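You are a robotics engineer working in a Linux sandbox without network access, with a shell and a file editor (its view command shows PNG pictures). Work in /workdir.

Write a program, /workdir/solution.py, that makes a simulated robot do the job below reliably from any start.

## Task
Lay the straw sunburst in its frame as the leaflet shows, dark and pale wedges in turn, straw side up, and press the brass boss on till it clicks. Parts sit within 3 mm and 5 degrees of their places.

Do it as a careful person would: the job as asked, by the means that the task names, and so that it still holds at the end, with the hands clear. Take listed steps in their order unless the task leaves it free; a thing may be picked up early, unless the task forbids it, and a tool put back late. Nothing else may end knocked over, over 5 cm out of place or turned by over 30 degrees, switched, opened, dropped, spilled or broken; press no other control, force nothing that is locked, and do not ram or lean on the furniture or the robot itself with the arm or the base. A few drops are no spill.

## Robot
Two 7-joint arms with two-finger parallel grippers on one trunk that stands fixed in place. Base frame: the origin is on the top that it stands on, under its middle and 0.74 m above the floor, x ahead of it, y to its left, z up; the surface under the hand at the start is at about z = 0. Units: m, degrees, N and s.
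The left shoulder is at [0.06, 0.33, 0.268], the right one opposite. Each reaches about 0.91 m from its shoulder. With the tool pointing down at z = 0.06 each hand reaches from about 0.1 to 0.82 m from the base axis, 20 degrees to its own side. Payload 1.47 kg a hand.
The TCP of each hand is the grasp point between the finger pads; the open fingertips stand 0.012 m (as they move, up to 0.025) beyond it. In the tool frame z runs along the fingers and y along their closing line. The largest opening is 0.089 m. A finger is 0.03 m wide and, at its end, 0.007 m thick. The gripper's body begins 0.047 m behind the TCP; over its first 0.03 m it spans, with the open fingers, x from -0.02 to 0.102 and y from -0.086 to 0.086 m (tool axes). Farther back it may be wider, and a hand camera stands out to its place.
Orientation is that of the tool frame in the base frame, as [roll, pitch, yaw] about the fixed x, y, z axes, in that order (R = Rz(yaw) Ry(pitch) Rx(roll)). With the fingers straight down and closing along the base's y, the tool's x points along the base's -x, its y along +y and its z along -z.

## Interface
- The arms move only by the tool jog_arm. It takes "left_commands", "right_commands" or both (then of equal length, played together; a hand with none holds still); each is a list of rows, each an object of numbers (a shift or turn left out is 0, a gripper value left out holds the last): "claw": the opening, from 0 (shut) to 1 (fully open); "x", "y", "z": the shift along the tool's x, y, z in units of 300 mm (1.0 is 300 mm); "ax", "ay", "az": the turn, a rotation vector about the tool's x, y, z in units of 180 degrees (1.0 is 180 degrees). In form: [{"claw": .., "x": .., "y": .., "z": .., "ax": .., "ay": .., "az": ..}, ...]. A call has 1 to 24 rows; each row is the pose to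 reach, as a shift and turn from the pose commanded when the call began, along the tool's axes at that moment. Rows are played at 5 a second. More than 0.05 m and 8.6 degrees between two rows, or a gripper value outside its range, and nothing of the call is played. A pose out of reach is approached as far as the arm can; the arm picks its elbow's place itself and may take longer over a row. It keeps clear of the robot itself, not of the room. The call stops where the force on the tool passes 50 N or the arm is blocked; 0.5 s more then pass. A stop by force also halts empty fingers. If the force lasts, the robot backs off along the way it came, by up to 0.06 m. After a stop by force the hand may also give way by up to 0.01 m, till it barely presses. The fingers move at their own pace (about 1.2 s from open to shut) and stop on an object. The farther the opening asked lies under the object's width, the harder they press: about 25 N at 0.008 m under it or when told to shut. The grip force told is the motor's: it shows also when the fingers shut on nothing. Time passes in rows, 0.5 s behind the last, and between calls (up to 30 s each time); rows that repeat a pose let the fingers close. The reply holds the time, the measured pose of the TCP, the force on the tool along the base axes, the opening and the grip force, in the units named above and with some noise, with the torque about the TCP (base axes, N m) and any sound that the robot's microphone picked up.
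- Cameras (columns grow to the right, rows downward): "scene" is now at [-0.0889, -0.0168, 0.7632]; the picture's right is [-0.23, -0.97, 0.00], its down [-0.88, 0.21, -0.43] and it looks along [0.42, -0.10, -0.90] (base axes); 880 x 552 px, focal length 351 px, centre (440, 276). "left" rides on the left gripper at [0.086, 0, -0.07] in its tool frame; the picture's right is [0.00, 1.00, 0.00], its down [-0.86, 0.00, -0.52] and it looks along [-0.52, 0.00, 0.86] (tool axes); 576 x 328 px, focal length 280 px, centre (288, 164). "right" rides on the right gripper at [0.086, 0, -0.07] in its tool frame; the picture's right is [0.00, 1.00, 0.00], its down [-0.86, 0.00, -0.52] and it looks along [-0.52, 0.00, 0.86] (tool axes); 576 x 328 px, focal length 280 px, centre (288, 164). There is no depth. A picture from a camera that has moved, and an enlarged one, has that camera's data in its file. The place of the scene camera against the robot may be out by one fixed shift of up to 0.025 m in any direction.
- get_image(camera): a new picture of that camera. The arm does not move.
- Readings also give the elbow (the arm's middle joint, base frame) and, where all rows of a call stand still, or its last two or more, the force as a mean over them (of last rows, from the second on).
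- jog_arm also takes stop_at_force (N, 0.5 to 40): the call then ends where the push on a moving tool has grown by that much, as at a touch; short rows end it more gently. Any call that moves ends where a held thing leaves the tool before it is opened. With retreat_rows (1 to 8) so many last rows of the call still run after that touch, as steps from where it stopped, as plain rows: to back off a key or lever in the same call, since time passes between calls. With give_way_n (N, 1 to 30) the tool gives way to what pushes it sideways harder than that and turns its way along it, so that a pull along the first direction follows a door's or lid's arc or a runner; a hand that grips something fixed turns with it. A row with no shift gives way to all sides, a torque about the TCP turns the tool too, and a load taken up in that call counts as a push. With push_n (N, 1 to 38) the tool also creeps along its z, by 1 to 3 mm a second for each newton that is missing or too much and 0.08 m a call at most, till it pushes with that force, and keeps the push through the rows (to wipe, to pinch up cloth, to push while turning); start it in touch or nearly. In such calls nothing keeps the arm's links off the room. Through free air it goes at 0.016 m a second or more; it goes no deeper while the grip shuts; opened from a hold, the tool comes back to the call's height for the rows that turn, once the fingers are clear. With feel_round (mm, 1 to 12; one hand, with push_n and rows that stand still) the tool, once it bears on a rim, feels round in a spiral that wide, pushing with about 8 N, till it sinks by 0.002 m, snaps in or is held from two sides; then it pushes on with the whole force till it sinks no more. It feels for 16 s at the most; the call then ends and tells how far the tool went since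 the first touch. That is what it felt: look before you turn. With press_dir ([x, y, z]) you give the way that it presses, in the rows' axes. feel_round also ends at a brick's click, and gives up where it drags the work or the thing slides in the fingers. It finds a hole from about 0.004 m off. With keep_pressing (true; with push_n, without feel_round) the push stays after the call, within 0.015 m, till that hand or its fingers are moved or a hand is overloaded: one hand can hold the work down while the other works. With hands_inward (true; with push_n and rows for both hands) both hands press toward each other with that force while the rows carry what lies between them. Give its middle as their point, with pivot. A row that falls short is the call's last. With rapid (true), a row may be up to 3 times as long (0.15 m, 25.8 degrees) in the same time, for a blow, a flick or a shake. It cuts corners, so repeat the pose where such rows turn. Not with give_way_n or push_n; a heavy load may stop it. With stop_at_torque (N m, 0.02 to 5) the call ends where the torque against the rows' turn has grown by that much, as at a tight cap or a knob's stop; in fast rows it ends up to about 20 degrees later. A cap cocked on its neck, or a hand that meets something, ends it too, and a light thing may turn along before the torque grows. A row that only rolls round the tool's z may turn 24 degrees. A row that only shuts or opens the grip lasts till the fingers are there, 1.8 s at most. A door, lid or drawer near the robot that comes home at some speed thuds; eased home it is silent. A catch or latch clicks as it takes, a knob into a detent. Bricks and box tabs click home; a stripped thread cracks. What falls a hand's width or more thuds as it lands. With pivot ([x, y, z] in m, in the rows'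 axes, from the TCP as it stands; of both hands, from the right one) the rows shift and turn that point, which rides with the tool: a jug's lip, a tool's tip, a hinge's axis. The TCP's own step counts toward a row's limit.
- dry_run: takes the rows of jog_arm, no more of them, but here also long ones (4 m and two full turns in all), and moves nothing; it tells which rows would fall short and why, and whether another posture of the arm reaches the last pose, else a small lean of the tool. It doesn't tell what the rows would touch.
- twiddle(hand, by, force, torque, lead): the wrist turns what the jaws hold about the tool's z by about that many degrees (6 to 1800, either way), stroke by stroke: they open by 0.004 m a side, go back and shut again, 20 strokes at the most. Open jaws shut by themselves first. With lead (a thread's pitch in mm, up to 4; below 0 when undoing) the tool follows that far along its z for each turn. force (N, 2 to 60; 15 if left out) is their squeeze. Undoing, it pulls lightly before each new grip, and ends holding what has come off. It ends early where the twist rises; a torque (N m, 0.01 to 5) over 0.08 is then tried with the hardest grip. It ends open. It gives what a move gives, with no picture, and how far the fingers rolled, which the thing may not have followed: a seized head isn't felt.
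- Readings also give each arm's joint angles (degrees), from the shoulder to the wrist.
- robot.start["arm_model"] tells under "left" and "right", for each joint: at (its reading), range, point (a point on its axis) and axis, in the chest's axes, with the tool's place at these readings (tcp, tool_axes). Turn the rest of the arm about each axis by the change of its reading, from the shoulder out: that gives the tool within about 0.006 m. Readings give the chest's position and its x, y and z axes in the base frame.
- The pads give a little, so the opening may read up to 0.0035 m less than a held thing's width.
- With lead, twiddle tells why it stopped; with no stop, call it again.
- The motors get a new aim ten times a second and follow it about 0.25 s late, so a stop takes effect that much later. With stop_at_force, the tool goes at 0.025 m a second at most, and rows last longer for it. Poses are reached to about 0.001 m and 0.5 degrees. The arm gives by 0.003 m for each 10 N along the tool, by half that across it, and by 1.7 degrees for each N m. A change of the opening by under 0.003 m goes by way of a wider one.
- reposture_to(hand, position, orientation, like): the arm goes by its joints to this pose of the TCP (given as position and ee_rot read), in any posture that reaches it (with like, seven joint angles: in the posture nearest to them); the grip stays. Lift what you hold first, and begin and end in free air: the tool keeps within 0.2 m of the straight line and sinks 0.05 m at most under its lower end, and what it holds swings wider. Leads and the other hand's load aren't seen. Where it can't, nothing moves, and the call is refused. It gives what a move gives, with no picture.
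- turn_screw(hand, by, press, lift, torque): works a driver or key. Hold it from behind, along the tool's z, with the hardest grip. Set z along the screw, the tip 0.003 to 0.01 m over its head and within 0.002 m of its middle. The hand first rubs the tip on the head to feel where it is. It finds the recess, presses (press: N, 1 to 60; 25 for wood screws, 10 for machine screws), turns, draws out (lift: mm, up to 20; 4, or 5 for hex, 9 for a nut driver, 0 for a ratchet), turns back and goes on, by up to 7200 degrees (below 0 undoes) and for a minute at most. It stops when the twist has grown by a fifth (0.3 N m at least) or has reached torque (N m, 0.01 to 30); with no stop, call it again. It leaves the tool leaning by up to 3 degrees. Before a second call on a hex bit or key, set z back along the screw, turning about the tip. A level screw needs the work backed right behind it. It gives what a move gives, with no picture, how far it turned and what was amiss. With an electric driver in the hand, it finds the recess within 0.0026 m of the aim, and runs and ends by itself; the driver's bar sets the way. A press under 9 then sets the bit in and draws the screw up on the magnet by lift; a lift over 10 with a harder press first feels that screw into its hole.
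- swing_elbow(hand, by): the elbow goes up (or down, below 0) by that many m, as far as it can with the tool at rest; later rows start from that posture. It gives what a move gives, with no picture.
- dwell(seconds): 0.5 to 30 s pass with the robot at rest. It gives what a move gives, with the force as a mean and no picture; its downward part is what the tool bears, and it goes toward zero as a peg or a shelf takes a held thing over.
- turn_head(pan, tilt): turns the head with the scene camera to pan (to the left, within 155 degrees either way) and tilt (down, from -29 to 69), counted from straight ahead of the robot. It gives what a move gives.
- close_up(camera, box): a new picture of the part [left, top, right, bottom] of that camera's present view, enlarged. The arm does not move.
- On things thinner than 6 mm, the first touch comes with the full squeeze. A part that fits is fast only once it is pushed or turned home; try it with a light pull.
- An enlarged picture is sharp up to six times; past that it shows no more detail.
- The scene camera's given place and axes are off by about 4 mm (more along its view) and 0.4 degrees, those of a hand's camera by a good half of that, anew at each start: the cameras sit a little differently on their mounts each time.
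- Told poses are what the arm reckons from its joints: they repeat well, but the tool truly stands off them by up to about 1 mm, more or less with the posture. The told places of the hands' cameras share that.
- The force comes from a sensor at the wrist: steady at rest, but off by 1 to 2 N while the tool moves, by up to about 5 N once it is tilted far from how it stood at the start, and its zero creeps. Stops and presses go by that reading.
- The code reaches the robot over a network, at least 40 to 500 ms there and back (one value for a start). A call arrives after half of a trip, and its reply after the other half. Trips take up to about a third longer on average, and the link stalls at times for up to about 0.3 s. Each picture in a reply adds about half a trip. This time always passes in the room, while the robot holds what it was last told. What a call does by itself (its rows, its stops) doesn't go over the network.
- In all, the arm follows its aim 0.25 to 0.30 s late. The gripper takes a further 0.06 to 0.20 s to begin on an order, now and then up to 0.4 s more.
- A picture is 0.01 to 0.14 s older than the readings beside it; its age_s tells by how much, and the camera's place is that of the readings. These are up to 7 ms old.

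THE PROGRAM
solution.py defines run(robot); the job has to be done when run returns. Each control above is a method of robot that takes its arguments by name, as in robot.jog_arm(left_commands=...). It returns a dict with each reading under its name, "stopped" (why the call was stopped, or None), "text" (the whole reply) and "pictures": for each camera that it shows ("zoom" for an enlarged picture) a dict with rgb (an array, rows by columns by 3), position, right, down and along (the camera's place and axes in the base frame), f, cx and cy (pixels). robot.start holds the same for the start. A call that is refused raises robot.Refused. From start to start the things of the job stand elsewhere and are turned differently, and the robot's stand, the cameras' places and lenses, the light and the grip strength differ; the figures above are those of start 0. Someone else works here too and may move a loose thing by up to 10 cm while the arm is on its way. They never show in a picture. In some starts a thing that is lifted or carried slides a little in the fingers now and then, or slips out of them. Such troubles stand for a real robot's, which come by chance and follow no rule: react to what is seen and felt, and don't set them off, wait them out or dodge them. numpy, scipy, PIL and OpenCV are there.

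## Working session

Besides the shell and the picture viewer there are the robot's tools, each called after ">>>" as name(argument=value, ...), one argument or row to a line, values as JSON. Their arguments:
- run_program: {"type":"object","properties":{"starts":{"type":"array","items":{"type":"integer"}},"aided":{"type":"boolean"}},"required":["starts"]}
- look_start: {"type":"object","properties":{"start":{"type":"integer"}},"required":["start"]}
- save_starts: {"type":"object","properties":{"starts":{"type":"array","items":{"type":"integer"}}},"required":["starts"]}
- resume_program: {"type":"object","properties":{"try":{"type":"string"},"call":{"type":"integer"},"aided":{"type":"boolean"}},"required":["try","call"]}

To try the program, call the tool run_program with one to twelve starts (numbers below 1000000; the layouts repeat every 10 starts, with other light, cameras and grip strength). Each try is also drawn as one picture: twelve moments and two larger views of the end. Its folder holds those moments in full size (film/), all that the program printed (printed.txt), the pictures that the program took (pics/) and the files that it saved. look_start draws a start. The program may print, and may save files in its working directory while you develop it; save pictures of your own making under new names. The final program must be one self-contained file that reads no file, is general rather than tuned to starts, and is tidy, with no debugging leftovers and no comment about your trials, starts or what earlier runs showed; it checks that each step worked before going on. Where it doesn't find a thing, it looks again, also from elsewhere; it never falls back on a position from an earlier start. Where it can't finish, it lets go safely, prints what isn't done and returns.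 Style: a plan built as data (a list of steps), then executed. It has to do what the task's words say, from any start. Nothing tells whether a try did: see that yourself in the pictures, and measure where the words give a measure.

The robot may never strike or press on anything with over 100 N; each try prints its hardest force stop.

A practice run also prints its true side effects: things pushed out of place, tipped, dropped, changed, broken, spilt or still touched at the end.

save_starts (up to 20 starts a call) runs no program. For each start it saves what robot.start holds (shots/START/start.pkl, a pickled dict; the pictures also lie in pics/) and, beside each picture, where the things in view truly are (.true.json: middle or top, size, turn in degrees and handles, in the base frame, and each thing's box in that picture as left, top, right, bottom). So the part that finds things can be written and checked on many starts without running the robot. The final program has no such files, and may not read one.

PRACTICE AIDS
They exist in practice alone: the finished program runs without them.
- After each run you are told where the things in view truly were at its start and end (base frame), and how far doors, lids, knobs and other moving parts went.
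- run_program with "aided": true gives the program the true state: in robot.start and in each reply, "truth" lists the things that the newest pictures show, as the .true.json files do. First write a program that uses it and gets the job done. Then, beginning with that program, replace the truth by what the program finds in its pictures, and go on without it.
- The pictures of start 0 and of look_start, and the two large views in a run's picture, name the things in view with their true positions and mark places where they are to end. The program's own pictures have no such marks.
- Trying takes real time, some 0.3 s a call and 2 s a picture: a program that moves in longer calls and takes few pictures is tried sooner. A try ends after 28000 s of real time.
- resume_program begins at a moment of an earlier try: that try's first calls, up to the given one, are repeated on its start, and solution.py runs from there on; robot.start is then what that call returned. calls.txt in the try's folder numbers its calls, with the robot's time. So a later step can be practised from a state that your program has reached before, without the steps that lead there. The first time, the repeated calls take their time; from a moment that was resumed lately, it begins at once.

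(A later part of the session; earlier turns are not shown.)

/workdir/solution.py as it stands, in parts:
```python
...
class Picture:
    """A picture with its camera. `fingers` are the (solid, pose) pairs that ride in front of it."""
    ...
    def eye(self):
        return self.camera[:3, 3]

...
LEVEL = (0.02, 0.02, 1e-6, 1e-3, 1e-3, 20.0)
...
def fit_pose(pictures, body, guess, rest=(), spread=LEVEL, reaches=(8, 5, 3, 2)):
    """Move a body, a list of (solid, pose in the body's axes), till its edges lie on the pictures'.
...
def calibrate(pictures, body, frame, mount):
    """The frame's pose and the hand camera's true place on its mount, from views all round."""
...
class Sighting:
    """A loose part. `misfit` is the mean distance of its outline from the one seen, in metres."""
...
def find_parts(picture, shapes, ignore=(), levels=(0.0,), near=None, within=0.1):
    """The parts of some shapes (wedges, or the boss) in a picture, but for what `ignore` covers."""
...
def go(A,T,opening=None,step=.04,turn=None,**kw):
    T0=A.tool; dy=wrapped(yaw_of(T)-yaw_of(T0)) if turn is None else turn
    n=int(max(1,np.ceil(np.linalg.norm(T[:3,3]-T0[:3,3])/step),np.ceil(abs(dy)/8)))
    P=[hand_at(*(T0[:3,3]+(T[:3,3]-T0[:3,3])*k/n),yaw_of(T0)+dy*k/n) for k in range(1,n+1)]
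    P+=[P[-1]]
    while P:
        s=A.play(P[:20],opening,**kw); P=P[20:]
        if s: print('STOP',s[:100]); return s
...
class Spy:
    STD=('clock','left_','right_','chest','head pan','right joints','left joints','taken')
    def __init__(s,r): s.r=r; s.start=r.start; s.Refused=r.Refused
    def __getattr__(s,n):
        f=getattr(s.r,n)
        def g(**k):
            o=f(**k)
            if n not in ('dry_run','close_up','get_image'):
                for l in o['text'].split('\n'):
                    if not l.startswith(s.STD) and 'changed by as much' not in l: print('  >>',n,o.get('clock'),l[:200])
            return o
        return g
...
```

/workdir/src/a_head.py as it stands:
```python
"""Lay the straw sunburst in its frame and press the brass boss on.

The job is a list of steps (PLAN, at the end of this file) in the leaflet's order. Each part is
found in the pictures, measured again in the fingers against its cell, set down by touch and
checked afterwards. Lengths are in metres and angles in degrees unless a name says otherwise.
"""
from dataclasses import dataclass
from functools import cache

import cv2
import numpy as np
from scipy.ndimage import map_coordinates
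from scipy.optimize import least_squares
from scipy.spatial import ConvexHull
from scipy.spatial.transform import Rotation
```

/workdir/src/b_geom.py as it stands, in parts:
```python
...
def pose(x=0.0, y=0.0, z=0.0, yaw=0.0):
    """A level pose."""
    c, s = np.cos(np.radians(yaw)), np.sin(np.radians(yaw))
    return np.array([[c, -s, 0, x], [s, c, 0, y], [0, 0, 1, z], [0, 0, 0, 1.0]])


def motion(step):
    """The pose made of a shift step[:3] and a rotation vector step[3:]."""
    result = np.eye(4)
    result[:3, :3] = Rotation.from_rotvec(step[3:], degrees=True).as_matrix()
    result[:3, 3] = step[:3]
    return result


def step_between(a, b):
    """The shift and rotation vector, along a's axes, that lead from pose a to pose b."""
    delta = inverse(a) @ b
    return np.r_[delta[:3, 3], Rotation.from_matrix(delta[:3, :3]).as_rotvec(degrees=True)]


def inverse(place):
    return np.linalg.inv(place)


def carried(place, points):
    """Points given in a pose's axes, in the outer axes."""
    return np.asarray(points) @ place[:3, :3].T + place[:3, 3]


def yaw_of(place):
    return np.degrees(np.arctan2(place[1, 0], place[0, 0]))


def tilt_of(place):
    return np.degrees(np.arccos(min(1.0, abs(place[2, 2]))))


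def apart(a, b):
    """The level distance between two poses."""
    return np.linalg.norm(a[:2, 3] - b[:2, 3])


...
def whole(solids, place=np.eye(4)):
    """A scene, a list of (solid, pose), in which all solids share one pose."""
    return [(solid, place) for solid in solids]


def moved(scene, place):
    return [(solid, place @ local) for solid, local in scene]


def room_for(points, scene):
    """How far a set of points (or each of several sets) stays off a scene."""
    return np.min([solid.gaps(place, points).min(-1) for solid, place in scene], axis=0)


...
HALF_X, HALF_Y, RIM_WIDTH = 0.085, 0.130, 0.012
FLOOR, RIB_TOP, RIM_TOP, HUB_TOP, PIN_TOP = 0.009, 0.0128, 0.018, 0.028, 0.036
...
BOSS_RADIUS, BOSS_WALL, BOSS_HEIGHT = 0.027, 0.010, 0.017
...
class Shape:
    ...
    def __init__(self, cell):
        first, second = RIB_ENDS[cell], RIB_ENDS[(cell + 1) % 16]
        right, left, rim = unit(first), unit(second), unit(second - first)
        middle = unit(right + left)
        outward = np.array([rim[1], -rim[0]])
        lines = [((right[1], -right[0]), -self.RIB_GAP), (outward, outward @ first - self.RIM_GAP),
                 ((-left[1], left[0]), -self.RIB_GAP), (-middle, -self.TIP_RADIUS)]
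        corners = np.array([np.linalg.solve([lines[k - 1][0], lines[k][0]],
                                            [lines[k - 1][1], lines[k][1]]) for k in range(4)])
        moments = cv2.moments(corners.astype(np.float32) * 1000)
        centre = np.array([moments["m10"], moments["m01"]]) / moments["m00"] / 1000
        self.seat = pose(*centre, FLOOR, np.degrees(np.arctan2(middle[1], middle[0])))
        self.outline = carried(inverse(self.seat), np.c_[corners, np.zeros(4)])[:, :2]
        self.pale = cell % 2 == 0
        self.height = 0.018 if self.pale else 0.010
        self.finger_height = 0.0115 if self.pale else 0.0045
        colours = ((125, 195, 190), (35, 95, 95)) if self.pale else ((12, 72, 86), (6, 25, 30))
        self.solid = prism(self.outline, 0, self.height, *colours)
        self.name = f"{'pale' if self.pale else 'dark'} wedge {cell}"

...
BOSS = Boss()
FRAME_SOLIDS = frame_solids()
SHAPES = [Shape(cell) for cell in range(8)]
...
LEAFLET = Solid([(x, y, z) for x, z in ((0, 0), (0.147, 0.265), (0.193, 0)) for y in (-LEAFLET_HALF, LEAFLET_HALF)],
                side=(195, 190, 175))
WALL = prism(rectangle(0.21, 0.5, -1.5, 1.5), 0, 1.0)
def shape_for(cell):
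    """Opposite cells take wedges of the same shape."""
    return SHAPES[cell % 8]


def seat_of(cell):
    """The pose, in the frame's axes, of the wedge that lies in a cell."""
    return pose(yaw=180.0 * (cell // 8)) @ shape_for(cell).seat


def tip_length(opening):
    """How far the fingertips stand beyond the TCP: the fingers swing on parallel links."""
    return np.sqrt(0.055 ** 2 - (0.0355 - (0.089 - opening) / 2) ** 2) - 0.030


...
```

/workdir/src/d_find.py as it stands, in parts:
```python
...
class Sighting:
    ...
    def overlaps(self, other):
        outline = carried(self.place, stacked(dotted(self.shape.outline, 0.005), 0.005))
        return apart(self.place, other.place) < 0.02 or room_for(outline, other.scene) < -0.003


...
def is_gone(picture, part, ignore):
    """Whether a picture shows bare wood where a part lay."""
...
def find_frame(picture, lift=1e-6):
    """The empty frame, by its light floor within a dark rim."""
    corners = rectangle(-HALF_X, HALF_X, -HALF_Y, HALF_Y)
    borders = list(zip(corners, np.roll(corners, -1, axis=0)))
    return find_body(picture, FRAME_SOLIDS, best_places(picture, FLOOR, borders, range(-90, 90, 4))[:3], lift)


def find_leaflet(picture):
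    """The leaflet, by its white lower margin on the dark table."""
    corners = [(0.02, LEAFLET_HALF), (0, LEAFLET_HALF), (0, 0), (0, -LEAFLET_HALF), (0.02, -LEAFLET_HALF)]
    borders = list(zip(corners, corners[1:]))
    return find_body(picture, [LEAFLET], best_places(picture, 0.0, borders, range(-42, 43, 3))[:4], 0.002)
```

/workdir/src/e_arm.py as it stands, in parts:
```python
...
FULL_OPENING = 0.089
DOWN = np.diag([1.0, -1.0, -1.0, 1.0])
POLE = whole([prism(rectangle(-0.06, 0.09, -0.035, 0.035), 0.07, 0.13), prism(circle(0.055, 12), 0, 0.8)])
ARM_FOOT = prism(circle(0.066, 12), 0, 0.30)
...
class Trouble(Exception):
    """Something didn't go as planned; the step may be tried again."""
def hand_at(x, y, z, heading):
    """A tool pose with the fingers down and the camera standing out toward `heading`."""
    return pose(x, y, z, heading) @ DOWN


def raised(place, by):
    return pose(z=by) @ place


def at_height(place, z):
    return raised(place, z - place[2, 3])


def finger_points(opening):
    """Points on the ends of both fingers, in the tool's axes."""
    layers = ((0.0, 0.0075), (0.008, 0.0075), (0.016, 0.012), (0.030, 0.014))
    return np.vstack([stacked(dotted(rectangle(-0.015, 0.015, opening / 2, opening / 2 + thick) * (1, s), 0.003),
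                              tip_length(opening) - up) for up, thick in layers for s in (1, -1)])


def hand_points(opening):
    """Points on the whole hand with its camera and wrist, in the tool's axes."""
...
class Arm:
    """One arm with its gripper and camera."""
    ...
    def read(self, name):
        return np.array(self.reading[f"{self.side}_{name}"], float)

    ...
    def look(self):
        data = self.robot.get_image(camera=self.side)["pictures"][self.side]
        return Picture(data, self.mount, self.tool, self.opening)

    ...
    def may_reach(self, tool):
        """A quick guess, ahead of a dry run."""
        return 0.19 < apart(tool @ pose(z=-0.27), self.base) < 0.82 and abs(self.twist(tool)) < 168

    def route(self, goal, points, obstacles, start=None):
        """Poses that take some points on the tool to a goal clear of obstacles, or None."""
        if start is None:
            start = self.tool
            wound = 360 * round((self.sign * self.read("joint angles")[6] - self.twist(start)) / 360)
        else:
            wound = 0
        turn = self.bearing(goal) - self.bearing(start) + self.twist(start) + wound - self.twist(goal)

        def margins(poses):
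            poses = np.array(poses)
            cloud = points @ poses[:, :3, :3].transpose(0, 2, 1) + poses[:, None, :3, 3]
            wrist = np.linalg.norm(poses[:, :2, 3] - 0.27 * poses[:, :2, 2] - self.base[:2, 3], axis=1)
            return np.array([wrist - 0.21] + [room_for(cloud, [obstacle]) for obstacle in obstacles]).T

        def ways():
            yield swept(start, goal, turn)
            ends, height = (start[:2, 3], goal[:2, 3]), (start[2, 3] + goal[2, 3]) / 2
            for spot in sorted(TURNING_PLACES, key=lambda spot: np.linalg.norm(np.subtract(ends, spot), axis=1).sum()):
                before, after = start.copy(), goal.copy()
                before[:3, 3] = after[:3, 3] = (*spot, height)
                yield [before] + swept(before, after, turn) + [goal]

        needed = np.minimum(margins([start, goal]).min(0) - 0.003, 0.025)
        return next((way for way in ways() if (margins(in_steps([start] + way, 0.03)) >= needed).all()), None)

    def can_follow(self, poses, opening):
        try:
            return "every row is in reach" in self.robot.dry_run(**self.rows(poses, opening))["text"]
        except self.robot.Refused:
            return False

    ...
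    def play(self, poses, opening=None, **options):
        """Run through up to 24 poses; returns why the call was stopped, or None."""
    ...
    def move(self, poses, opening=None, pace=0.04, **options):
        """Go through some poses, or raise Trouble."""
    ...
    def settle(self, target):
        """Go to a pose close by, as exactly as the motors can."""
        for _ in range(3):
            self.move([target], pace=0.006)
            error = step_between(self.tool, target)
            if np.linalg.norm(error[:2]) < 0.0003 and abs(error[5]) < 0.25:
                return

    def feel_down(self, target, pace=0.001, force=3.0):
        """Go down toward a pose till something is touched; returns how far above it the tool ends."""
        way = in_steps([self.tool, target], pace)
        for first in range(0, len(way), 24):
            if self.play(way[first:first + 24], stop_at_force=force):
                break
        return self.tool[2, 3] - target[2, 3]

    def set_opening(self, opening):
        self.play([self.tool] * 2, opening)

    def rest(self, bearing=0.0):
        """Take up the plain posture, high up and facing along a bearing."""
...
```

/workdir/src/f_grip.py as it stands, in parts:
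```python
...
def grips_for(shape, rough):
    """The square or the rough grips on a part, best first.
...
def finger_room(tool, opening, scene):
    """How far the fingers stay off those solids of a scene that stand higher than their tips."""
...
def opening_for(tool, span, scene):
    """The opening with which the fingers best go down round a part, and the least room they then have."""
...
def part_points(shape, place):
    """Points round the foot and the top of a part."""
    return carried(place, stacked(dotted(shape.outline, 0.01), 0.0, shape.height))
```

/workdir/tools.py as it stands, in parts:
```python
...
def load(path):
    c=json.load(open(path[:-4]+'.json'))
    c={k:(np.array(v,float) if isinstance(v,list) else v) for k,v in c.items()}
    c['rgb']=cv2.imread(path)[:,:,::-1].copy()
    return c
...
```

```bash
cd /workdir; cat > src/g_job.py <<'E'


# ---------------------------------------------------------------------------------------------
# The job
# ---------------------------------------------------------------------------------------------

HUB = "hub"                 # the boss's place, as a cell's number is a wedge's
LOOK_RISE = 0.07            # a part is looked at from this far above its grip
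CARRY_HEIGHT = 0.042        # of a carried part's underside: just over the hub's pin
RELEASE = 0.005             # the fingers open by this much to let go
PARK_BEARING = 80.0
HEAD_VIEWS = ((0, 64), (-15, 58), (15, 58), (-30, 64), (30, 64))
SEARCH_PLACES = [pose(x, y) for y in (-0.62, -0.42, -0.14, 0.14, 0.38) for x in (0.20, 0.50)]
SPARE_PLACES = [pose(x, y) for x in np.arange(0.18, 0.55, 0.02) for y in np.arange(-0.62, 0.39, 0.02)]


def levelled(place):
    return pose(*place[:3, 3], yaw_of(place))


@dataclass
class Hold:
    """A part in a hand: its pose in the tool's axes, and the opening when that was last measured."""
    arm: Arm
    shape: object
    held: np.ndarray
    opening: float

    @property
    def place(self):
        return self.arm.tool @ self.held

    @property
    def points(self):
        return np.vstack([hand_points(self.opening), part_points(self.shape, self.held)])

    def tool_for(self, place):
        return place @ inverse(self.held)


@dataclass
class Choice:
    """How a part is to be taken."""
    arm: Arm
    grip: Grip
    tool: np.ndarray
    opening: float
    cost: float


class Job:
    """What is known of the table, and the steps that work on it."""

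    def __init__(self, robot):
        self.robot = robot
        self.arms = [Arm(robot, "right"), Arm(robot, "left")]
        self.frame = self.leaflet = self.hold = None
        self.loose = []     # sightings of the parts that aren't in their places yet
        self.laid = {}      # by cell, each laid wedge's pose in the frame's axes

    # -- What stands where

    def obstacles(self):
        """The tall things that the hands have to keep off."""
        scene = POLE + [(ARM_FOOT, arm.base) for arm in self.arms]
        if self.leaflet is not None:
            scene += [(LEAFLET, self.leaflet), (WALL, pose(*self.leaflet[:2, 3]))]
        return scene

    def wedges(self, but=None):
        """The laid wedges, in the frame's axes."""
        return [(shape_for(cell).solid, place) for cell, place in self.laid.items() if cell != but]

    def panel(self, but=None):
        """The frame with the wedges laid so far, in the frame's axes."""
        return whole(FRAME_SOLIDS) + self.wedges(but)

    def low_things(self, frame, but=None):
        return moved(self.panel(), frame) + [(part.shape.solid, part.place) for part in self.loose if part is not but]

    def over_frame(self, point, margin=0.0):
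        x, y, _ = carried(inverse(self.frame), point)
        return abs(x) < HALF_X + RIM_WIDTH + margin and abs(y) < HALF_Y + RIM_WIDTH + margin

    def seat_for(self, cell, arm, held, frame):
        """The pose that a part is to have. The boss is round, so it is turned to suit the arm."""
        if cell == HUB:
            return pose(*frame[:2, 3], frame[2, 3] + HUB_TOP, arm.bearing(frame) - yaw_of(inverse(held)))
        return frame @ seat_of(cell)

    # -- Getting about

    def travel(self, arm, goal, opening=None):
        """Take a hand, with what it may hold, to a pose."""
        points = self.hold.points if self.hold else hand_points(max(arm.opening, opening or 0.0))
        way = arm.route(goal, points, self.obstacles())
        if way is None:
            raise Trouble(f"the {arm.side} hand has no clear way")
        arm.move(way, opening, pace=0.03 if self.hold else 0.045)

    def straighten(self, arm, bearing=0.0):
        """Bring an arm to its plain posture."""
        if not arm.parked:
            try:
                self.travel(arm, arm.base @ arm.REST)
            except Trouble:
                arm.move([at_height(arm.tool, arm.REST[2, 3])])
        arm.rest(bearing)

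    def park(self, but=None):
        """Swing the arms out to their sides."""
        for arm in reversed(self.arms):
            if arm is not but and not arm.parked:
                self.straighten(arm, -arm.sign * PARK_BEARING)

    def use(self, arm):
        self.park(but=arm)
        if arm.parked or arm.askew:
            self.straighten(arm)

    def arms_for(self, place):
        """Both arms, the better one for a place first. The right one is nearer the frame."""
        return sorted(self.arms, key=lambda arm: apart(arm.base, place) - 0.12 * arm.sign)

    # -- Looking

    def overviews(self):
        """Pictures of the whole table from one position of the head after another."""
        self.park()
        for pan, tilt in HEAD_VIEWS:
            self.robot.turn_head(pan=pan, tilt=tilt)
            yield Picture(self.robot.get_image(camera="scene")["pictures"]["scene"])

    def look_at(self, place, height=0.20, twists=(0, 90, -90, 45, -45, 135, -135)):
        """A hand camera's picture of a place from some height."""
        arm = self.arms_for(place)[0]
        self.use(arm)
        distance, bearing = np.clip(apart(arm.base, place), 0.28, 0.68), arm.bearing(place)
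        for back in (0.0, 0.05, 0.10, 0.15):
            for twist in twists:
                view = arm.base @ pose(yaw=bearing) @ hand_at(distance - back, 0, height, twist)
                if room_for(carried(view, hand_points(FULL_OPENING)), self.obstacles()) > 0.025:
                    self.travel(arm, view, FULL_OPENING)
                    return arm.look()
        raise Trouble("a place can't be looked at")

    def note(self, picture):
        """Bring the list of loose parts up to date with a picture; returns the parts in it."""
        def levels_at(point):
            return (0.0, FLOOR, RIB_TOP, RIM_TOP) if self.over_frame(point) else (0.0,)

        leaflet = [(LEAFLET, self.leaflet)]
        fixed = leaflet + moved(self.wedges(), self.frame)
        found = (find_parts(picture, SHAPES, fixed, levels_at)
                 + find_parts(picture, [BOSS], leaflet + whole(FRAME_SOLIDS, self.frame), levels_at))
        found = [new for new in found if new.doubt < 0.0035]
        kept = [old for old in self.loose if not is_gone(picture, old, fixed)
                and not any(new.overlaps(old) and new.doubt < max(old.doubt, 0.0012) for new in found)]
        self.loose = kept + [new for new in found if not any(new.overlaps(old) for old in kept)]
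        dev_stock(self, picture, found)  # DEV
        return found

    def find(self, shape):
        """A loose part of some shape. If none is known, the table is searched for one."""
        def pictures():
            doubtful = sorted((part for part in self.loose if part.doubt > 0.0012), key=lambda part: -part.doubt)
            self.register(next(overviews := self.overviews()))
            for place in SEARCH_PLACES + [part.place for part in doubtful]:
                with suppress(Trouble):
                    yield self.look_at(place)

        search = pictures()
        while not (parts := [part for part in self.loose if part.shape is shape]):
            picture = next(search, None)
            if picture is None:
                raise Trouble("it isn't to be seen")
            self.note(picture)
        return min(parts, key=lambda part: part.doubt - self.over_frame(part.place[:3, 3]))

    def register(self, picture):
        """Take the scene camera's shift out of its picture, by the frame; tells whether that worked."""
        fit = fit_pose([picture], self.panel(), self.scene_frame, spread=(0.01, 0.01, 0.01, 1e-3, 1e-3, 1.0))
        picture.camera = self.frame @ inverse(fit.place) @ picture.camera
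        self.note(picture)

    def inspect(self, arm, part):
        """Measure a part from close by, wherever near its old place it is now."""
        picture = arm.look()
        found = [new.place for new in self.note(picture)
                 if new.shape is part.shape and apart(new.place, part.place) < 0.15]
        fits = []
        for guess in found + [part.place]:
            lifted = guess[2, 3] > 0.002
            spread = (0.01, 0.01, 0.004, 5.0, 5.0, 10.0) if lifted else LEVEL
            fit = fit_pose([picture], whole([part.shape.solid]), guess, moved(self.panel(), arm.frame), spread)
            dev('fit', fit.support, fit.count, mm(step_between(guess, fit.place)))  # DEV
            if fit.support > 0.7 and fit.count > 25:
                fits.append(fit)
        if not fits:
            if part in self.loose:
                self.loose.remove(part)
            raise Trouble("it isn't where it was")
        best = min(fits, key=lambda fit: apart(fit.place, part.place) - 0.1 * fit.support)
        seen = Sighting(part.shape, best.place, 0.0005)
        self.loose = [other for other in self.loose if not other.overlaps(seen)] + [seen]
        return seen

    def frame_in(self, picture, arm, rest=(), but=None):
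        """The frame's pose as one picture of a hand camera shows it."""
        fit = fit_pose([picture], self.panel(but), arm.frame, rest, (0.002, 0.002, 0.001, 0.05, 0.05, 0.5), (4, 3, 2))
        dev('frame', fit.support, fit.count, mm(step_between(arm.frame, fit.place)))  # DEV
        return fit.place if fit.support > 0.45 and fit.count > 60 and apart(fit.place, arm.frame) < 0.003 else arm.frame

    def measure_hold(self):
        """Measure how the part lies in the fingers; returns the frame's pose in the same picture."""
        hold, arm = self.hold, self.hold.arm
        self.check_hold()
        picture, panel = arm.look(), moved(self.panel(), arm.frame)
        guess, body = hold.place, whole([hold.shape.solid])
        if hold.shape is BOSS:
            spread = (0.003, 0.001, 0.003, 0.2, 1.0, 1e-3)
        else:
            spread = (0.003, 0.001, 0.0015, 0.2, 1.5, 3.0)
            guess = guess @ pose(x=(hold.opening - arm.opening) / hold.shape.taper)
        fit = fit_pose([picture], body, guess, panel, spread)
        if fit.support < 0.8:
            slides = [motion([x, 0, z, 0, pitch, 0]) for x in (0, 0.003, -0.003, 0.007, -0.007)
                      for z, pitch in ((0, 0), (-0.003, 0), (0.003, 0), (0, 6), (0, -6))]
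            other = max((fit_pose([picture], body, guess @ slide, panel, spread) for slide in slides),
                        key=lambda fit: fit.support)
            fit = other if other.support > fit.support + 0.08 else fit
        dev('held', fit.support, fit.count, mm(step_between(hold.place, fit.place)), 'tilt', tilt_of(fit.place), 'op', arm.opening * 1e3)  # DEV
        if fit.support < 0.55:
            raise Trouble("it can't be made out in the fingers")
        hold.held, hold.opening = inverse(arm.tool) @ fit.place, arm.opening
        return self.frame_in(picture, arm, [(hold.shape.solid, fit.place)])

    # -- Taking a part

    def choices(self, arm, part, cell, rough):
        """The grips that an arm may have room and reach for, best first."""
        obstacles, around = self.obstacles(), self.low_things(arm.frame, but=part)
        panel, choices = moved(self.panel(), arm.frame), []
        for grip in grips_for(part.shape, rough):
            tool = levelled(part.place) @ grip.tool
            ends = [tool] if rough else [tool, self.seat_for(cell, arm, grip.held, arm.frame) @ grip.tool]
            if not all(arm.may_reach(end) for end in ends):
                continue
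            hand = room_for(carried(tool, hand_points(grip.span + 0.012)), obstacles)
            if hand < 0.006:
                continue
            opening, room = opening_for(tool, grip.span, around)
            seat_room = np.inf if rough else finger_room(ends[1], grip.span + RELEASE, panel)
            if room < 0.0012 or seat_room < 0.0003:
                continue
            wants = [(0.004 - room) / 0.001, (0.002 - seat_room) / 0.001, (0.02 - hand) / 0.005,
                     (0.215 - apart(tool @ pose(z=-0.27), arm.base)) / 0.008]
            wants += [(abs(arm.twist(end)) - 140) / 15 for end in ends]
            choices.append(Choice(arm, grip, tool, opening, grip.cost + np.maximum(wants, 0).sum()))
        return sorted(choices, key=lambda choice: choice.cost)

    def trip(self, choice, part, cell):
        """The whole way of a hand that takes a part and, with a square grip, lays it; or None."""
        arm, hand = choice.arm, hand_points(choice.opening)
        way = arm.route(raised(choice.tool, LOOK_RISE), hand, self.obstacles())
        lifted = raised(choice.tool, CARRY_HEIGHT)
        onward = []
        if not choice.grip.rough:
            seat = self.seat_for(cell, arm, choice.grip.held, arm.frame)
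            points = np.vstack([hand, part_points(part.shape, choice.grip.held)])
            onward = arm.route(at_height(seat, CARRY_HEIGHT) @ choice.grip.tool, points, self.obstacles(), lifted)
            onward = onward and onward + [seat @ choice.grip.tool]
        return None if way is None or onward is None else way + [choice.tool, lifted] + onward

    def choose(self, part, cell, avoid):
        """The best way to take a part that a dry run bears out."""
        for rough in (False, True):
            for arm in self.arms_for(part.place):
                choices = sorted(self.choices(arm, part, cell, rough), key=lambda c: c.cost + 2 * avoid.count(c.grip))
                dev('choices', arm.side, rough, len(choices))  # DEV
                for fresh in (False, True) if choices else ():
                    self.straighten(arm) if fresh else self.use(arm)
                    for choice in choices[:16 if rough else 24]:
                        trip = self.trip(choice, part, cell)
                        if trip and arm.can_follow(trip, choice.opening):
                            dev('chosen', choice.cost, 'grip', mm(step_between(DOWN, choice.grip.tool)), 'open', (choice.opening - choice.grip.span) * 1e3, 'twist', arm.twist(choice.tool))  # DEV
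                            return choice
                        dev('no', trip is not None, choice.cost)  # DEV
        raise Trouble("no hand can get at it")

    def take(self, shape, cell, avoid):
        """Pick up a part of some shape; returns the grip."""
        part = self.find(shape)
        dev('part', shape.name, mm(step_between(np.eye(4), part.place)), part.doubt * 1e3)  # DEV
        choice = self.choose(part, cell, avoid)
        for _ in range(5):
            arm = choice.arm
            self.travel(arm, raised(choice.tool, LOOK_RISE), choice.opening)
            part = self.inspect(arm, part)
            choice = self.choose(part, cell, avoid)
            away = step_between(arm.tool, raised(choice.tool, LOOK_RISE))
            if choice.arm is arm and np.linalg.norm(away[:3]) < 0.025 and np.linalg.norm(away[3:]) < 20:
                break
        else:
            raise Trouble("it doesn't keep its place")
        grip = choice.grip
        avoid.append(grip)
        arm.move([raised(choice.tool, 0.027)], choice.opening, pace=0.02)
        if abs(arm.opening - choice.opening) > 0.0015:
            arm.set_opening(choice.opening)
        arm.settle(raised(choice.tool, 0.025))
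        if arm.feel_down(choice.tool, pace=0.003, force=4.0) > 0.0025:
            raise Trouble("the fingers met something on the way down")
        self.loose.remove(part)
        held = grip.held if grip.rough else inverse(arm.tool) @ part.place
        arm.set_opening(0.0)
        self.hold = Hold(arm, shape, held, arm.opening)
        dev('gripped', grip.span * 1e3, arm.opening * 1e3, mm(step_between(choice.tool, arm.tool)), arm.read('joint angles'))  # DEV
        if not grip.rough:
            # The pads have drawn the part to the middle between them.
            self.hold.held = pose(y=(grip.held - held)[1, 3]) @ held
            if abs(arm.opening - grip.span) > 0.004:
                raise Trouble("the fingers didn't get it squarely")
        arm.move([raised(arm.tool, max(CARRY_HEIGHT - part.place[2, 3], 0.015))], pace=0.012)
        self.check_hold()
        return grip

    def holds_on(self):
        return self.hold.arm.opening > max(0.004, self.hold.opening - 0.012)

    def check_hold(self):
        if not self.holds_on():
            raise Trouble("it has left the fingers")

    # -- Putting a part down

    def release(self):
        """Let go and rise clear; returns where the part was left."""
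        hold, arm = self.hold, self.hold.arm
        place, self.hold = hold.place, None
        arm.set_opening(min(max(arm.opening, hold.opening) + RELEASE, FULL_OPENING))
        arm.move([raised(arm.tool, 0.024)], pace=0.006)
        arm.move([raised(arm.tool, 0.035)], FULL_OPENING if self.over_frame(place[:3, 3]) else None, pace=0.012)
        return place

    def set_aside(self):
        """Put the held part down on a free patch of the table, where a square grip is easy."""
        hold, arm = self.hold, self.hold.arm
        points = np.vstack([finger_points(hold.opening + 0.02)[::6], part_points(hold.shape, hold.held)])
        things, obstacles, spots = self.low_things(arm.frame), self.obstacles(), []
        for spot in SPARE_PLACES:
            if 0.27 < apart(spot, arm.base) < 0.7 and not self.over_frame(spot[:3, 3], 0.03):
                for twist in (0, 60, -60):
                    place = pose(*spot[:2, 3], 0, arm.bearing(spot) + twist - yaw_of(inverse(hold.held)))
                    spots.append(hold.tool_for(place))
        spots = np.array(spots)

        def clouds(local):
            return local @ spots[:, :3, :3].transpose(0, 2, 1) + spots[:, None, :3, 3]

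        room = np.minimum(room_for(clouds(points) * (1, 1, 0) + (0, 0, 0.004), things),
                          room_for(clouds(hold.points), obstacles) - 0.01)
        merit = np.minimum(room, 0.035) - 0.04 * np.linalg.norm(spots[:, :2, 3] - arm.tool[:2, 3], axis=1)
        tool = spots[merit.argmax()]
        dev('aside', mm(step_between(np.eye(4), tool @ hold.held)), room[merit.argmax()] * 1e3)  # DEV
        self.travel(arm, raised(tool, CARRY_HEIGHT))
        self.put_down()

    def put_down(self):
        """Lower the held part where it is till it bears, and let go."""
        hold, arm = self.hold, self.hold.arm
        floor = raised(arm.tool, -hold.place[2, 3] - 0.004)
        left = arm.feel_down(floor, pace=0.002)
        dev('put down', left * 1e3 - 4)  # DEV
        place = self.release()
        self.loose.append(Sighting(hold.shape, at_height(levelled(place), 0.0), 0.003))

    def recover(self):
        """After trouble: set a held part aside, or see where it fell, and get the hands clear."""
        hold = self.hold
        if hold:
            hold.arm.set_opening(0.0)
            if self.holds_on():
                try:
                    hold.arm.move([raised(hold.arm.tool, max(CARRY_HEIGHT - hold.place[2, 3], 0.0))], pace=0.01)
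                    self.set_aside()
                except Trouble:
                    if self.hold and self.holds_on():
                        self.put_down()
        fallen, self.hold = self.hold, None
        place = fallen and fallen.place
        for arm in self.arms:
            if arm.tool[2, 3] < 0.09:
                arm.move([at_height(arm.tool, 0.10)], pace=0.015)
        if fallen:
            dev('fallen', mm(step_between(np.eye(4), place)))  # DEV
            self.note(self.look_at(place, 0.13))

    def retry(self, name, attempt, times=8):
        """Repeat an attempt till it tells that it is done."""
        for _ in range(times):
            try:
                if attempt():
                    return
            except Trouble as trouble:
                print(f"{name}: {trouble}.")
                self.recover()
        raise Trouble("all attempts failed")

    def bring(self, shape, cell, avoid):
        """Bring a part over its place; tells whether it is there, or has only been moved nearer."""
        grip = self.take(shape, cell, avoid)
        if grip.rough:
            self.set_aside()
            return False
        arm = self.hold.arm
        self.travel(arm, self.hold.tool_for(at_height(self.seat_for(cell, arm, grip.held, arm.frame), CARRY_HEIGHT)))
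        return True

    def line_up(self, cell, frame, height, outward=0.0):
        """The tool's pose that holds the part at some height over its seat."""
        hold = self.hold
        seat = self.seat_for(cell, hold.arm, hold.held, frame) @ pose(x=outward)
        return hold.tool_for(raised(seat, height))

    def seat_wedge(self, cell):
        """Lower the held wedge past the hub and the rim into its cell."""
        hold, arm = self.hold, self.hold.arm
        over_hub, over_rim = HUB_TOP - FLOOR + 0.004, RIM_TOP - FLOOR + 0.004
        for nudge in (-0.0003, -0.0010, 0.0003):
            frame = self.measure_hold()
            seated = self.line_up(cell, frame, 0.0)
            if tilt_of(seated) > 6 or finger_room(seated, hold.opening + 0.003, moved(self.panel(), frame)) < -0.0005:
                raise Trouble("it has slid too far in the fingers")
            arm.settle(self.line_up(cell, frame, over_hub, 0.0012))
            left = arm.feel_down(self.line_up(cell, frame, over_rim, 0.0012), pace=0.002)
            if left < 0.002:
                for _ in range(3):
                    frame = self.measure_hold()
                    target = self.line_up(cell, frame, over_rim, nudge)
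                    step = step_between(arm.tool, target)
                    arm.settle(target)
                    if np.linalg.norm(step[:2]) < 0.0025 and np.linalg.norm(step[3:]) < 1.5:
                        break
                left = arm.feel_down(self.line_up(cell, frame, -0.003, nudge)) - 0.003
            else:
                left += over_rim
            dev('down', left * 1e3, mm(step_between(self.line_up(cell, frame, 0, nudge), arm.tool)), arm.read('joint angles'))  # DEV
            if left < 0.002:
                return
            arm.move([self.line_up(cell, frame, over_hub + 0.004, 0.0006)], pace=0.005)
        raise Trouble("it doesn't go down into its cell")

    def check_wedge(self, cell, pictures, arm):
        """Tell whether a wedge lies in its cell; if it doesn't, it counts as loose again."""
        shape, body = shape_for(cell), whole([shape_for(cell).solid])
        self.laid.pop(cell, None)
        frame = self.frame_in(pictures[0], arm, moved(body, arm.frame @ seat_of(cell)))
        seat, panel = frame @ seat_of(cell), moved(self.panel(), frame)
        fit = fit_pose(pictures, body, seat, panel, (0.003, 0.003, 1e-6, 1e-3, 1e-3, 3.0), (5, 3, 2))
        x, y, _, _, _, turn = step_between(seat, fit.place)
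        dev('seated', cell, fit.support, fit.count, mm(step_between(seat, fit.place)))  # DEV
        if fit.support > 0.65 and fit.count > 20 and abs(x + 0.0003) < 0.002 and abs(y) < 0.0014 and abs(turn) < 1.5:
            self.laid[cell] = inverse(frame) @ fit.place
            return True
        self.loose.append(Sighting(shape, fit.place, 0.002))
        return False

    # -- The plan's steps

    def survey(self):
        """Find the frame and the leaflet."""
        for picture in self.overviews():
            self.scene_frame = find_frame(picture, lift=0.03)
            if self.scene_frame is not None:
                self.frame = at_height(self.scene_frame, 0.0)
                picture.camera = raised(picture.camera, -self.scene_frame[2, 3])
                self.leaflet = find_leaflet(picture)
                if self.leaflet is not None:
                    self.leaflet = at_height(self.leaflet, 0.0)
                    return
        raise Trouble("the frame or the leaflet isn't to be seen")

    def sight_in(self, index):
        """Look at the frame from all round with one hand, which also tells how its camera truly sits."""
        arm = self.arms[index]
        self.use(arm)
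        for extra in (0.0, 0.03, 0.06):
            pictures, frame = [], None
            for twist, aside, height in ((-135, 0, 0.15), (-45, 0.03, 0.10), (45, -0.03, 0.10), (135, 0, 0.10)):
                centre = pose(*(self.frame if frame is None else frame)[:2, 3], 0, arm.bearing(self.frame) + twist)
                self.travel(arm, centre @ hand_at(0.03, aside, height + extra, 0), FULL_OPENING)
                pictures.append(arm.look())
                frame = find_frame(pictures[-1]) if frame is None else frame
            if frame is not None:
                fit, mount = calibrate(pictures, whole(FRAME_SOLIDS), frame, np.eye(4))
                dev('calibrated', arm.side, fit.support, fit.count, mm(step_between(np.eye(4), fit.place)), mm(step_between(np.eye(4), mount)))  # DEV
                if fit.support > 0.6:
                    arm.frame, arm.mount = fit.place, mount
                    self.leaflet = fit.place @ inverse(self.frame) @ self.leaflet
                    self.frame = fit.place
                    return
        raise Trouble(f"the {arm.side} hand's camera can't make out the frame")

    def take_stock(self):
        self.register(next(self.overviews()))

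    def lay(self, cell):
        shape, avoid = shape_for(cell), []

        def attempt():
            if not self.bring(shape, cell, avoid):
                return False
            arm = self.hold.arm
            self.seat_wedge(cell)
            self.release()
            if not self.check_wedge(cell, [arm.look()], arm):
                raise Trouble("it doesn't lie in its cell")
            return True

        dev('=====', cell)  # DEV
        self.retry(f"The wedge for cell {cell}", attempt)

    def set_boss(self):
        """Put the boss on the hub's pin."""
        avoid, over_pin = [], PIN_TOP - HUB_TOP + 0.003

        def attempt():
            if not self.bring(BOSS, HUB, avoid):
                return False
            hold, arm = self.hold, self.hold.arm
            for _ in range(3):
                for _ in range(2):
                    frame = self.measure_hold()
                    arm.settle(self.line_up(HUB, frame, over_pin))
                left = arm.feel_down(self.line_up(HUB, frame, 0.0))
                dev('boss down', left * 1e3)  # DEV
                if left > 0.003:
                    arm.play([arm.tool] * 10, push_n=8, feel_round=2)
                    dev('felt', arm.reading['stopped'], mm(step_between(self.line_up(HUB, frame, 0.0), arm.tool)))  # DEV
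                frame = self.measure_hold()
                dev('boss at', mm(step_between(frame, hold.place)))  # DEV
                if hold.place[2, 3] - frame[2, 3] < HUB_TOP + 0.004 and apart(hold.place, frame) < 0.003:
                    self.release()
                    return True
                arm.move([raised(arm.tool, 0.006)], pace=0.003)
            raise Trouble("it doesn't go onto the pin")

        dev('===== boss')  # DEV
        self.retry("The boss", attempt)

    def press_boss(self):
        """Press on the boss with shut fingers till it clicks."""
        arm = self.arms_for(self.frame)[0]
        self.use(arm)
        home = hand_at(*arm.frame[:2, 3], HUB_TOP + BOSS_HEIGHT + tip_length(0.0), arm.bearing(arm.frame))
        self.travel(arm, raised(home, 0.04))
        arm.set_opening(0.0)
        arm.move([raised(home, 0.011)], pace=0.01)
        left = arm.feel_down(raised(home, -0.002)) - 0.002
        for force in (20, 30, 38):
            arm.play([arm.tool] * 10, push_n=force)
            dev('press', force, left * 1e3, mm(step_between(home, arm.tool)), [a.heard for a in self.arms])  # DEV
            if any("snap" in each.heard or "click" in each.heard for each in self.arms):
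                break
        arm.move([raised(home, 0.04)], pace=0.01)

    def clear_hands(self):
        self.recover()
        self.park()


# The leaflet's steps 2 to 5: the dark wedges first, then the pale ones between them.
LEAFLET_STEPS = ((1, 15, 13, 11), (7, 9, 3, 5), (2, 0, 14, 12), (4, 6, 8, 10))

PLAN = [("find the frame and the leaflet", Job.survey),
        ("sight in the left hand", Job.sight_in, 1),
        ("sight in the right hand", Job.sight_in, 0),
        ("find the parts", Job.take_stock),
        *[(f"lay the {'dark' if cell % 2 else 'pale'} wedge of cell {cell}", Job.lay, cell)
          for cells in LEAFLET_STEPS for cell in cells],
        ("put the boss on", Job.set_boss),
        ("press the boss till it clicks", Job.press_boss),
        ("clear the hands", Job.clear_hands)]


def run(robot):
    robot = Spy(robot)  # DEV
    job = Job(robot)
    for index, (_, step, *arguments) in enumerate(PLAN):
        try:
            step(job, *arguments)
        except Trouble as trouble:
            with suppress(Trouble):
                job.clear_hands()
            print(f"Stopped: {trouble}. Not done: {'; '.join(name for name, *_ in PLAN[index:])}.")
            return
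    print("The sunburst is laid and the boss has clicked home.")
E
python - <<'E'
s=open('/workdir/src/b_geom.py').read()
s=s.replace('''        self.pale = cell % 2 == 0
''','''        self.taper = 2 * np.tan(np.arccos(right @ middle))
        self.pale = cell % 2 == 0
''')
open('/workdir/src/b_geom.py','w').write(s)
s=open('/workdir/src/e_arm.py').read()
s=s.replace('''            ends, height = (start[:2, 3], goal[:2, 3]),''','''            ends, height = np.array([start[:2, 3], goal[:2, 3]]),''').replace("np.linalg.norm(np.subtract(ends, spot), axis=1)","np.linalg.norm(ends - spot, axis=1)")
open('/workdir/src/e_arm.py','w').write(s)
E
sed -i 's/^from dataclasses import dataclass$/from contextlib import suppress\nfrom dataclasses import dataclass/' src/a_head.py
cat > devtail.py <<'E'


np.set_printoptions(precision=2,suppress=True,linewidth=200)
def mm(step): return np.r_[step[:3]*1e3,step[3:]]
CLOCK=[0,0,'']
def dev(*a): print(f'[{CLOCK[0]:.0f}s #{CLOCK[1]} {CLOCK[2]}]',*[round(float(x),2) if isinstance(x,(float,np.floating)) else x for x in a])
def dev_stock(job,picture,found):
    dev('stock',len(job.loose),'found',' '.join(f"{s.shape.name.split()[-1]}({s.place[0,3]*1e3:.0f},{s.place[1,3]*1e3:.0f},{s.place[2,3]*1e3:.0f},{yaw_of(s.place):.0f};{s.doubt*1e3:.1f})" for s in found))
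class Spy:
    STD=('clock','left_','right_','chest','head pan','right joints','left joints','taken')
    def __init__(s,r): s.r=r; s.start=r.start; s.Refused=r.Refused
    def __getattr__(s,n):
        f=getattr(s.r,n)
        def g(**k):
            CLOCK[1]+=1
            o=f(**k); CLOCK[0]=o.get('clock',CLOCK[0])
            if n=='dry_run':
                if 'every row' not in o['text']: dev('  dry:',o['text'][:130].replace('\n',' '))
            elif n not in ('close_up','get_image'):
                for l in o['text'].split('\n'):
                    if not l.startswith(s.STD) and 'changed by as much' not in l and 'the force' not in l[:60]: dev('  >>',n,l[:200])
            return o
        return g
E
cat > build.sh <<'E'
#!/bin/bash
# build.sh dev | final
cd /workdir
if [ "$1" = final ]; then cat src/*.py | grep -v '# DEV' > solution.py; else cat src/*.py devtail.py > solution.py; fi
python -m py_compile solution.py && python -m pyflakes solution.py 2>/dev/null | head
E
chmod +x build.sh; ./build.sh dev; python -c "
import pickle;s=pickle.load(open('/workdir/shots/0/start.pkl','rb'));print(s['arm_model']['right']['point'][0],s['arm_model']['left']['point'][0])"
```

```text
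[0.06, -0.33, 0.0] [0.06, 0.33, 0.0]
```

>>> run_program(
  starts=[0],
  aided=true,
)

```text
start 0: the program ran to its end; ended at 176 s after 117 calls; force stops 0; side effects: none; picture: runs/012_start0/film.png
truly, at the start (base frame, m): thin dark wedge middle [0.468, 0.401, 0.005], turned -178.0 degrees; thick pale wedge middle [0.199, -0.431, 0.009], turned -15.0 degrees; thin dark wedge middle [0.428, -0.459, 0.005], turned -161.0 degrees; thick pale wedge middle [0.41, 0.067, 0.009], turned 180.0 degrees; thick pale wedge middle [0.208, 0.318, 0.009], turned 62.0 degrees; thin dark wedge middle [0.527, 0.174, 0.005], turned -153.0 degrees; thick pale wedge middle [0.487, -0.601, 0.009], turned 75.0 degrees; thin dark wedge middle [0.459, -0.278, 0.005], turned -101.0 degrees; thick pale wedge middle [0.391, 0.274, 0.009], turned 178.0 degrees; thin dark wedge middle [0.159, 0.15, 0.005], turned -6.0 degrees; thick pale wedge middle [0.314, -0.381, 0.009], turned 86.0 degrees; thin dark wedge middle [0.418, 0.166, 0.005], turned -96.0 degrees; thick pale wedge middle [0.11, -0.625, 0.009], turned 175.0 degrees; thin dark wedge middle [0.061, -0.167, 0.005], turned 140.0 degrees; thick pale wedge middle [0.219, 0.042, 0.009], turned -50.0 degrees; brass boss middle [0.45, -0.005, 0.009], turned -142.0 degrees
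truly, at the end (base frame, m): thin dark wedge middle [0.468, 0.401, 0.005], turned -178.0 degrees; thick pale wedge middle [0.199, -0.431, 0.009], turned -15.0 degrees; thin dark wedge middle [0.428, -0.459, 0.005], turned -161.0 degrees; thick pale wedge middle [0.41, 0.067, 0.009], turned 180.0 degrees; thin dark wedge middle [0.227, -0.551, 0.005], turned 175.0 degrees; thick pale wedge middle [0.208, 0.318, 0.009], turned 62.0 degrees; thin dark wedge middle [0.527, 0.174, 0.005], turned -153.0 degrees; thick pale wedge middle [0.487, -0.601, 0.009], turned 75.0 degrees; thin dark wedge middle [0.459, -0.278, 0.005], turned -101.0 degrees; thick pale wedge middle [0.391, 0.274, 0.009], turned 178.0 degrees; thin dark wedge middle [0.159, 0.15, 0.005], turned -6.0 degrees; thick pale wedge middle [0.314, -0.381, 0.009], turned 86.0 degrees; thin dark wedge middle [0.418, 0.166, 0.005], turned -96.0 degrees; thick pale wedge middle [0.11, -0.625, 0.009], turned 175.0 degrees; thin dark wedge middle [-0.012, -0.219, 0.005], turned 137.0 degrees; thick pale wedge middle [0.219, 0.042, 0.009], turned -50.0 degrees
and would fall short: row 1, 2, 3, 4, 5, 6 (row 1: the arm would meet the other arm; short by 0.008 m and 1.0 degrees; anoth
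[140s #95 ] no True 2.73
[140s #96 ]   dry: left hand would fall short: row 1, 3, 4, 5, 6 (row 1: the arm would meet the other arm; short by 0.005 m and 1.0 degrees; another 
[140s #96 ] no True 3.01
[140s #97 ]   dry: left hand would fall short: row 1, 2, 3, 4, 5, 6 (row 1: the arm would meet the other arm; short by 0.012 m and 1.0 degrees; anoth
[140s #97 ] no True 3.23
[140s #98 ]   dry: left hand would fall short: row 2, 4 (row 2: the arm would meet the other arm; short by 0.071 m and 1.0 degrees; another posture o
[140s #98 ] no True 3.43
[140s #99 ]   dry: left hand would fall short: row 1, 2, 3, 4, 5, 6 (row 1: the arm would meet the other arm; short by 0.016 m and 1.0 degrees; anoth
[140s #99 ] no True 3.66
[140s #100 ]   dry: left hand would fall short: row 1, 2, 3, 4, 5, 6 (row 1: the arm would meet the other arm; short by 0.02 m and 1.0 degrees; anothe
[140s #100 ] no True 4.09
[140s #101 ]   dry: left hand would fall short: row 1, 2, 3, 4, 5, 6 (row 1: the arm would meet the other arm; short by 0.024 m and 1.0 degrees; anoth
[140s #101 ] no True 4.53
[140s #102 ]   dry: left hand would fall short: row 1, 2, 3, 4, 5, 6, 7, 8 (row 1: the arm would meet the other arm; short by 0.186 m and 0.0 degrees;
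[140s #102 ] no True 5.05
[140s #103 ]   dry: left hand would fall short: row 1, 2, 3, 4, 5, 6 (row 1: the arm would meet the other arm; short by 0.028 m and 1.0 degrees; anoth
[140s #103 ] no True 5.09
[140s #104 ] chosen 5.27 grip [  -3.      1.86  -28.93   -0.     -0.   -180.  ] open 12.0 twist -49.55
[159s #110 ] gripped 33.85 0.0 [ 0.17  0.62 -0.77 -0.2   0.2   0.07] [ 69.9  24.4  19.6 122.9 -14.2  34.5  59.6]
The wedge for cell 1: the fingers didn't get it squarely.
[162s #112 ] fallen [  59.56 -164.64    0.01    0.12   -0.04  139.97]
Stopped: a place can't be looked at. Not done: lay the dark wedge of cell 1; lay the dark wedge of cell 15; lay the dark wedge of cell 13; lay the dark wedge of cell 11; lay the dark wedge of cell 7; lay the dark wedge of cell 9; lay the dark wedge of cell 3; lay the dark wedge of cell 5; lay the pale wedge of cell 2; lay the pale wedge of cell 0; lay the pale wedge of cell 14; lay the pale wedge of cell 12; lay the pale wedge of cell 4; lay the pale wedge of cell 6; lay the pale wedge of cell 8; lay the pale wedge of cell 10; put the boss on; press the boss till it clicks; clear the hands.
```

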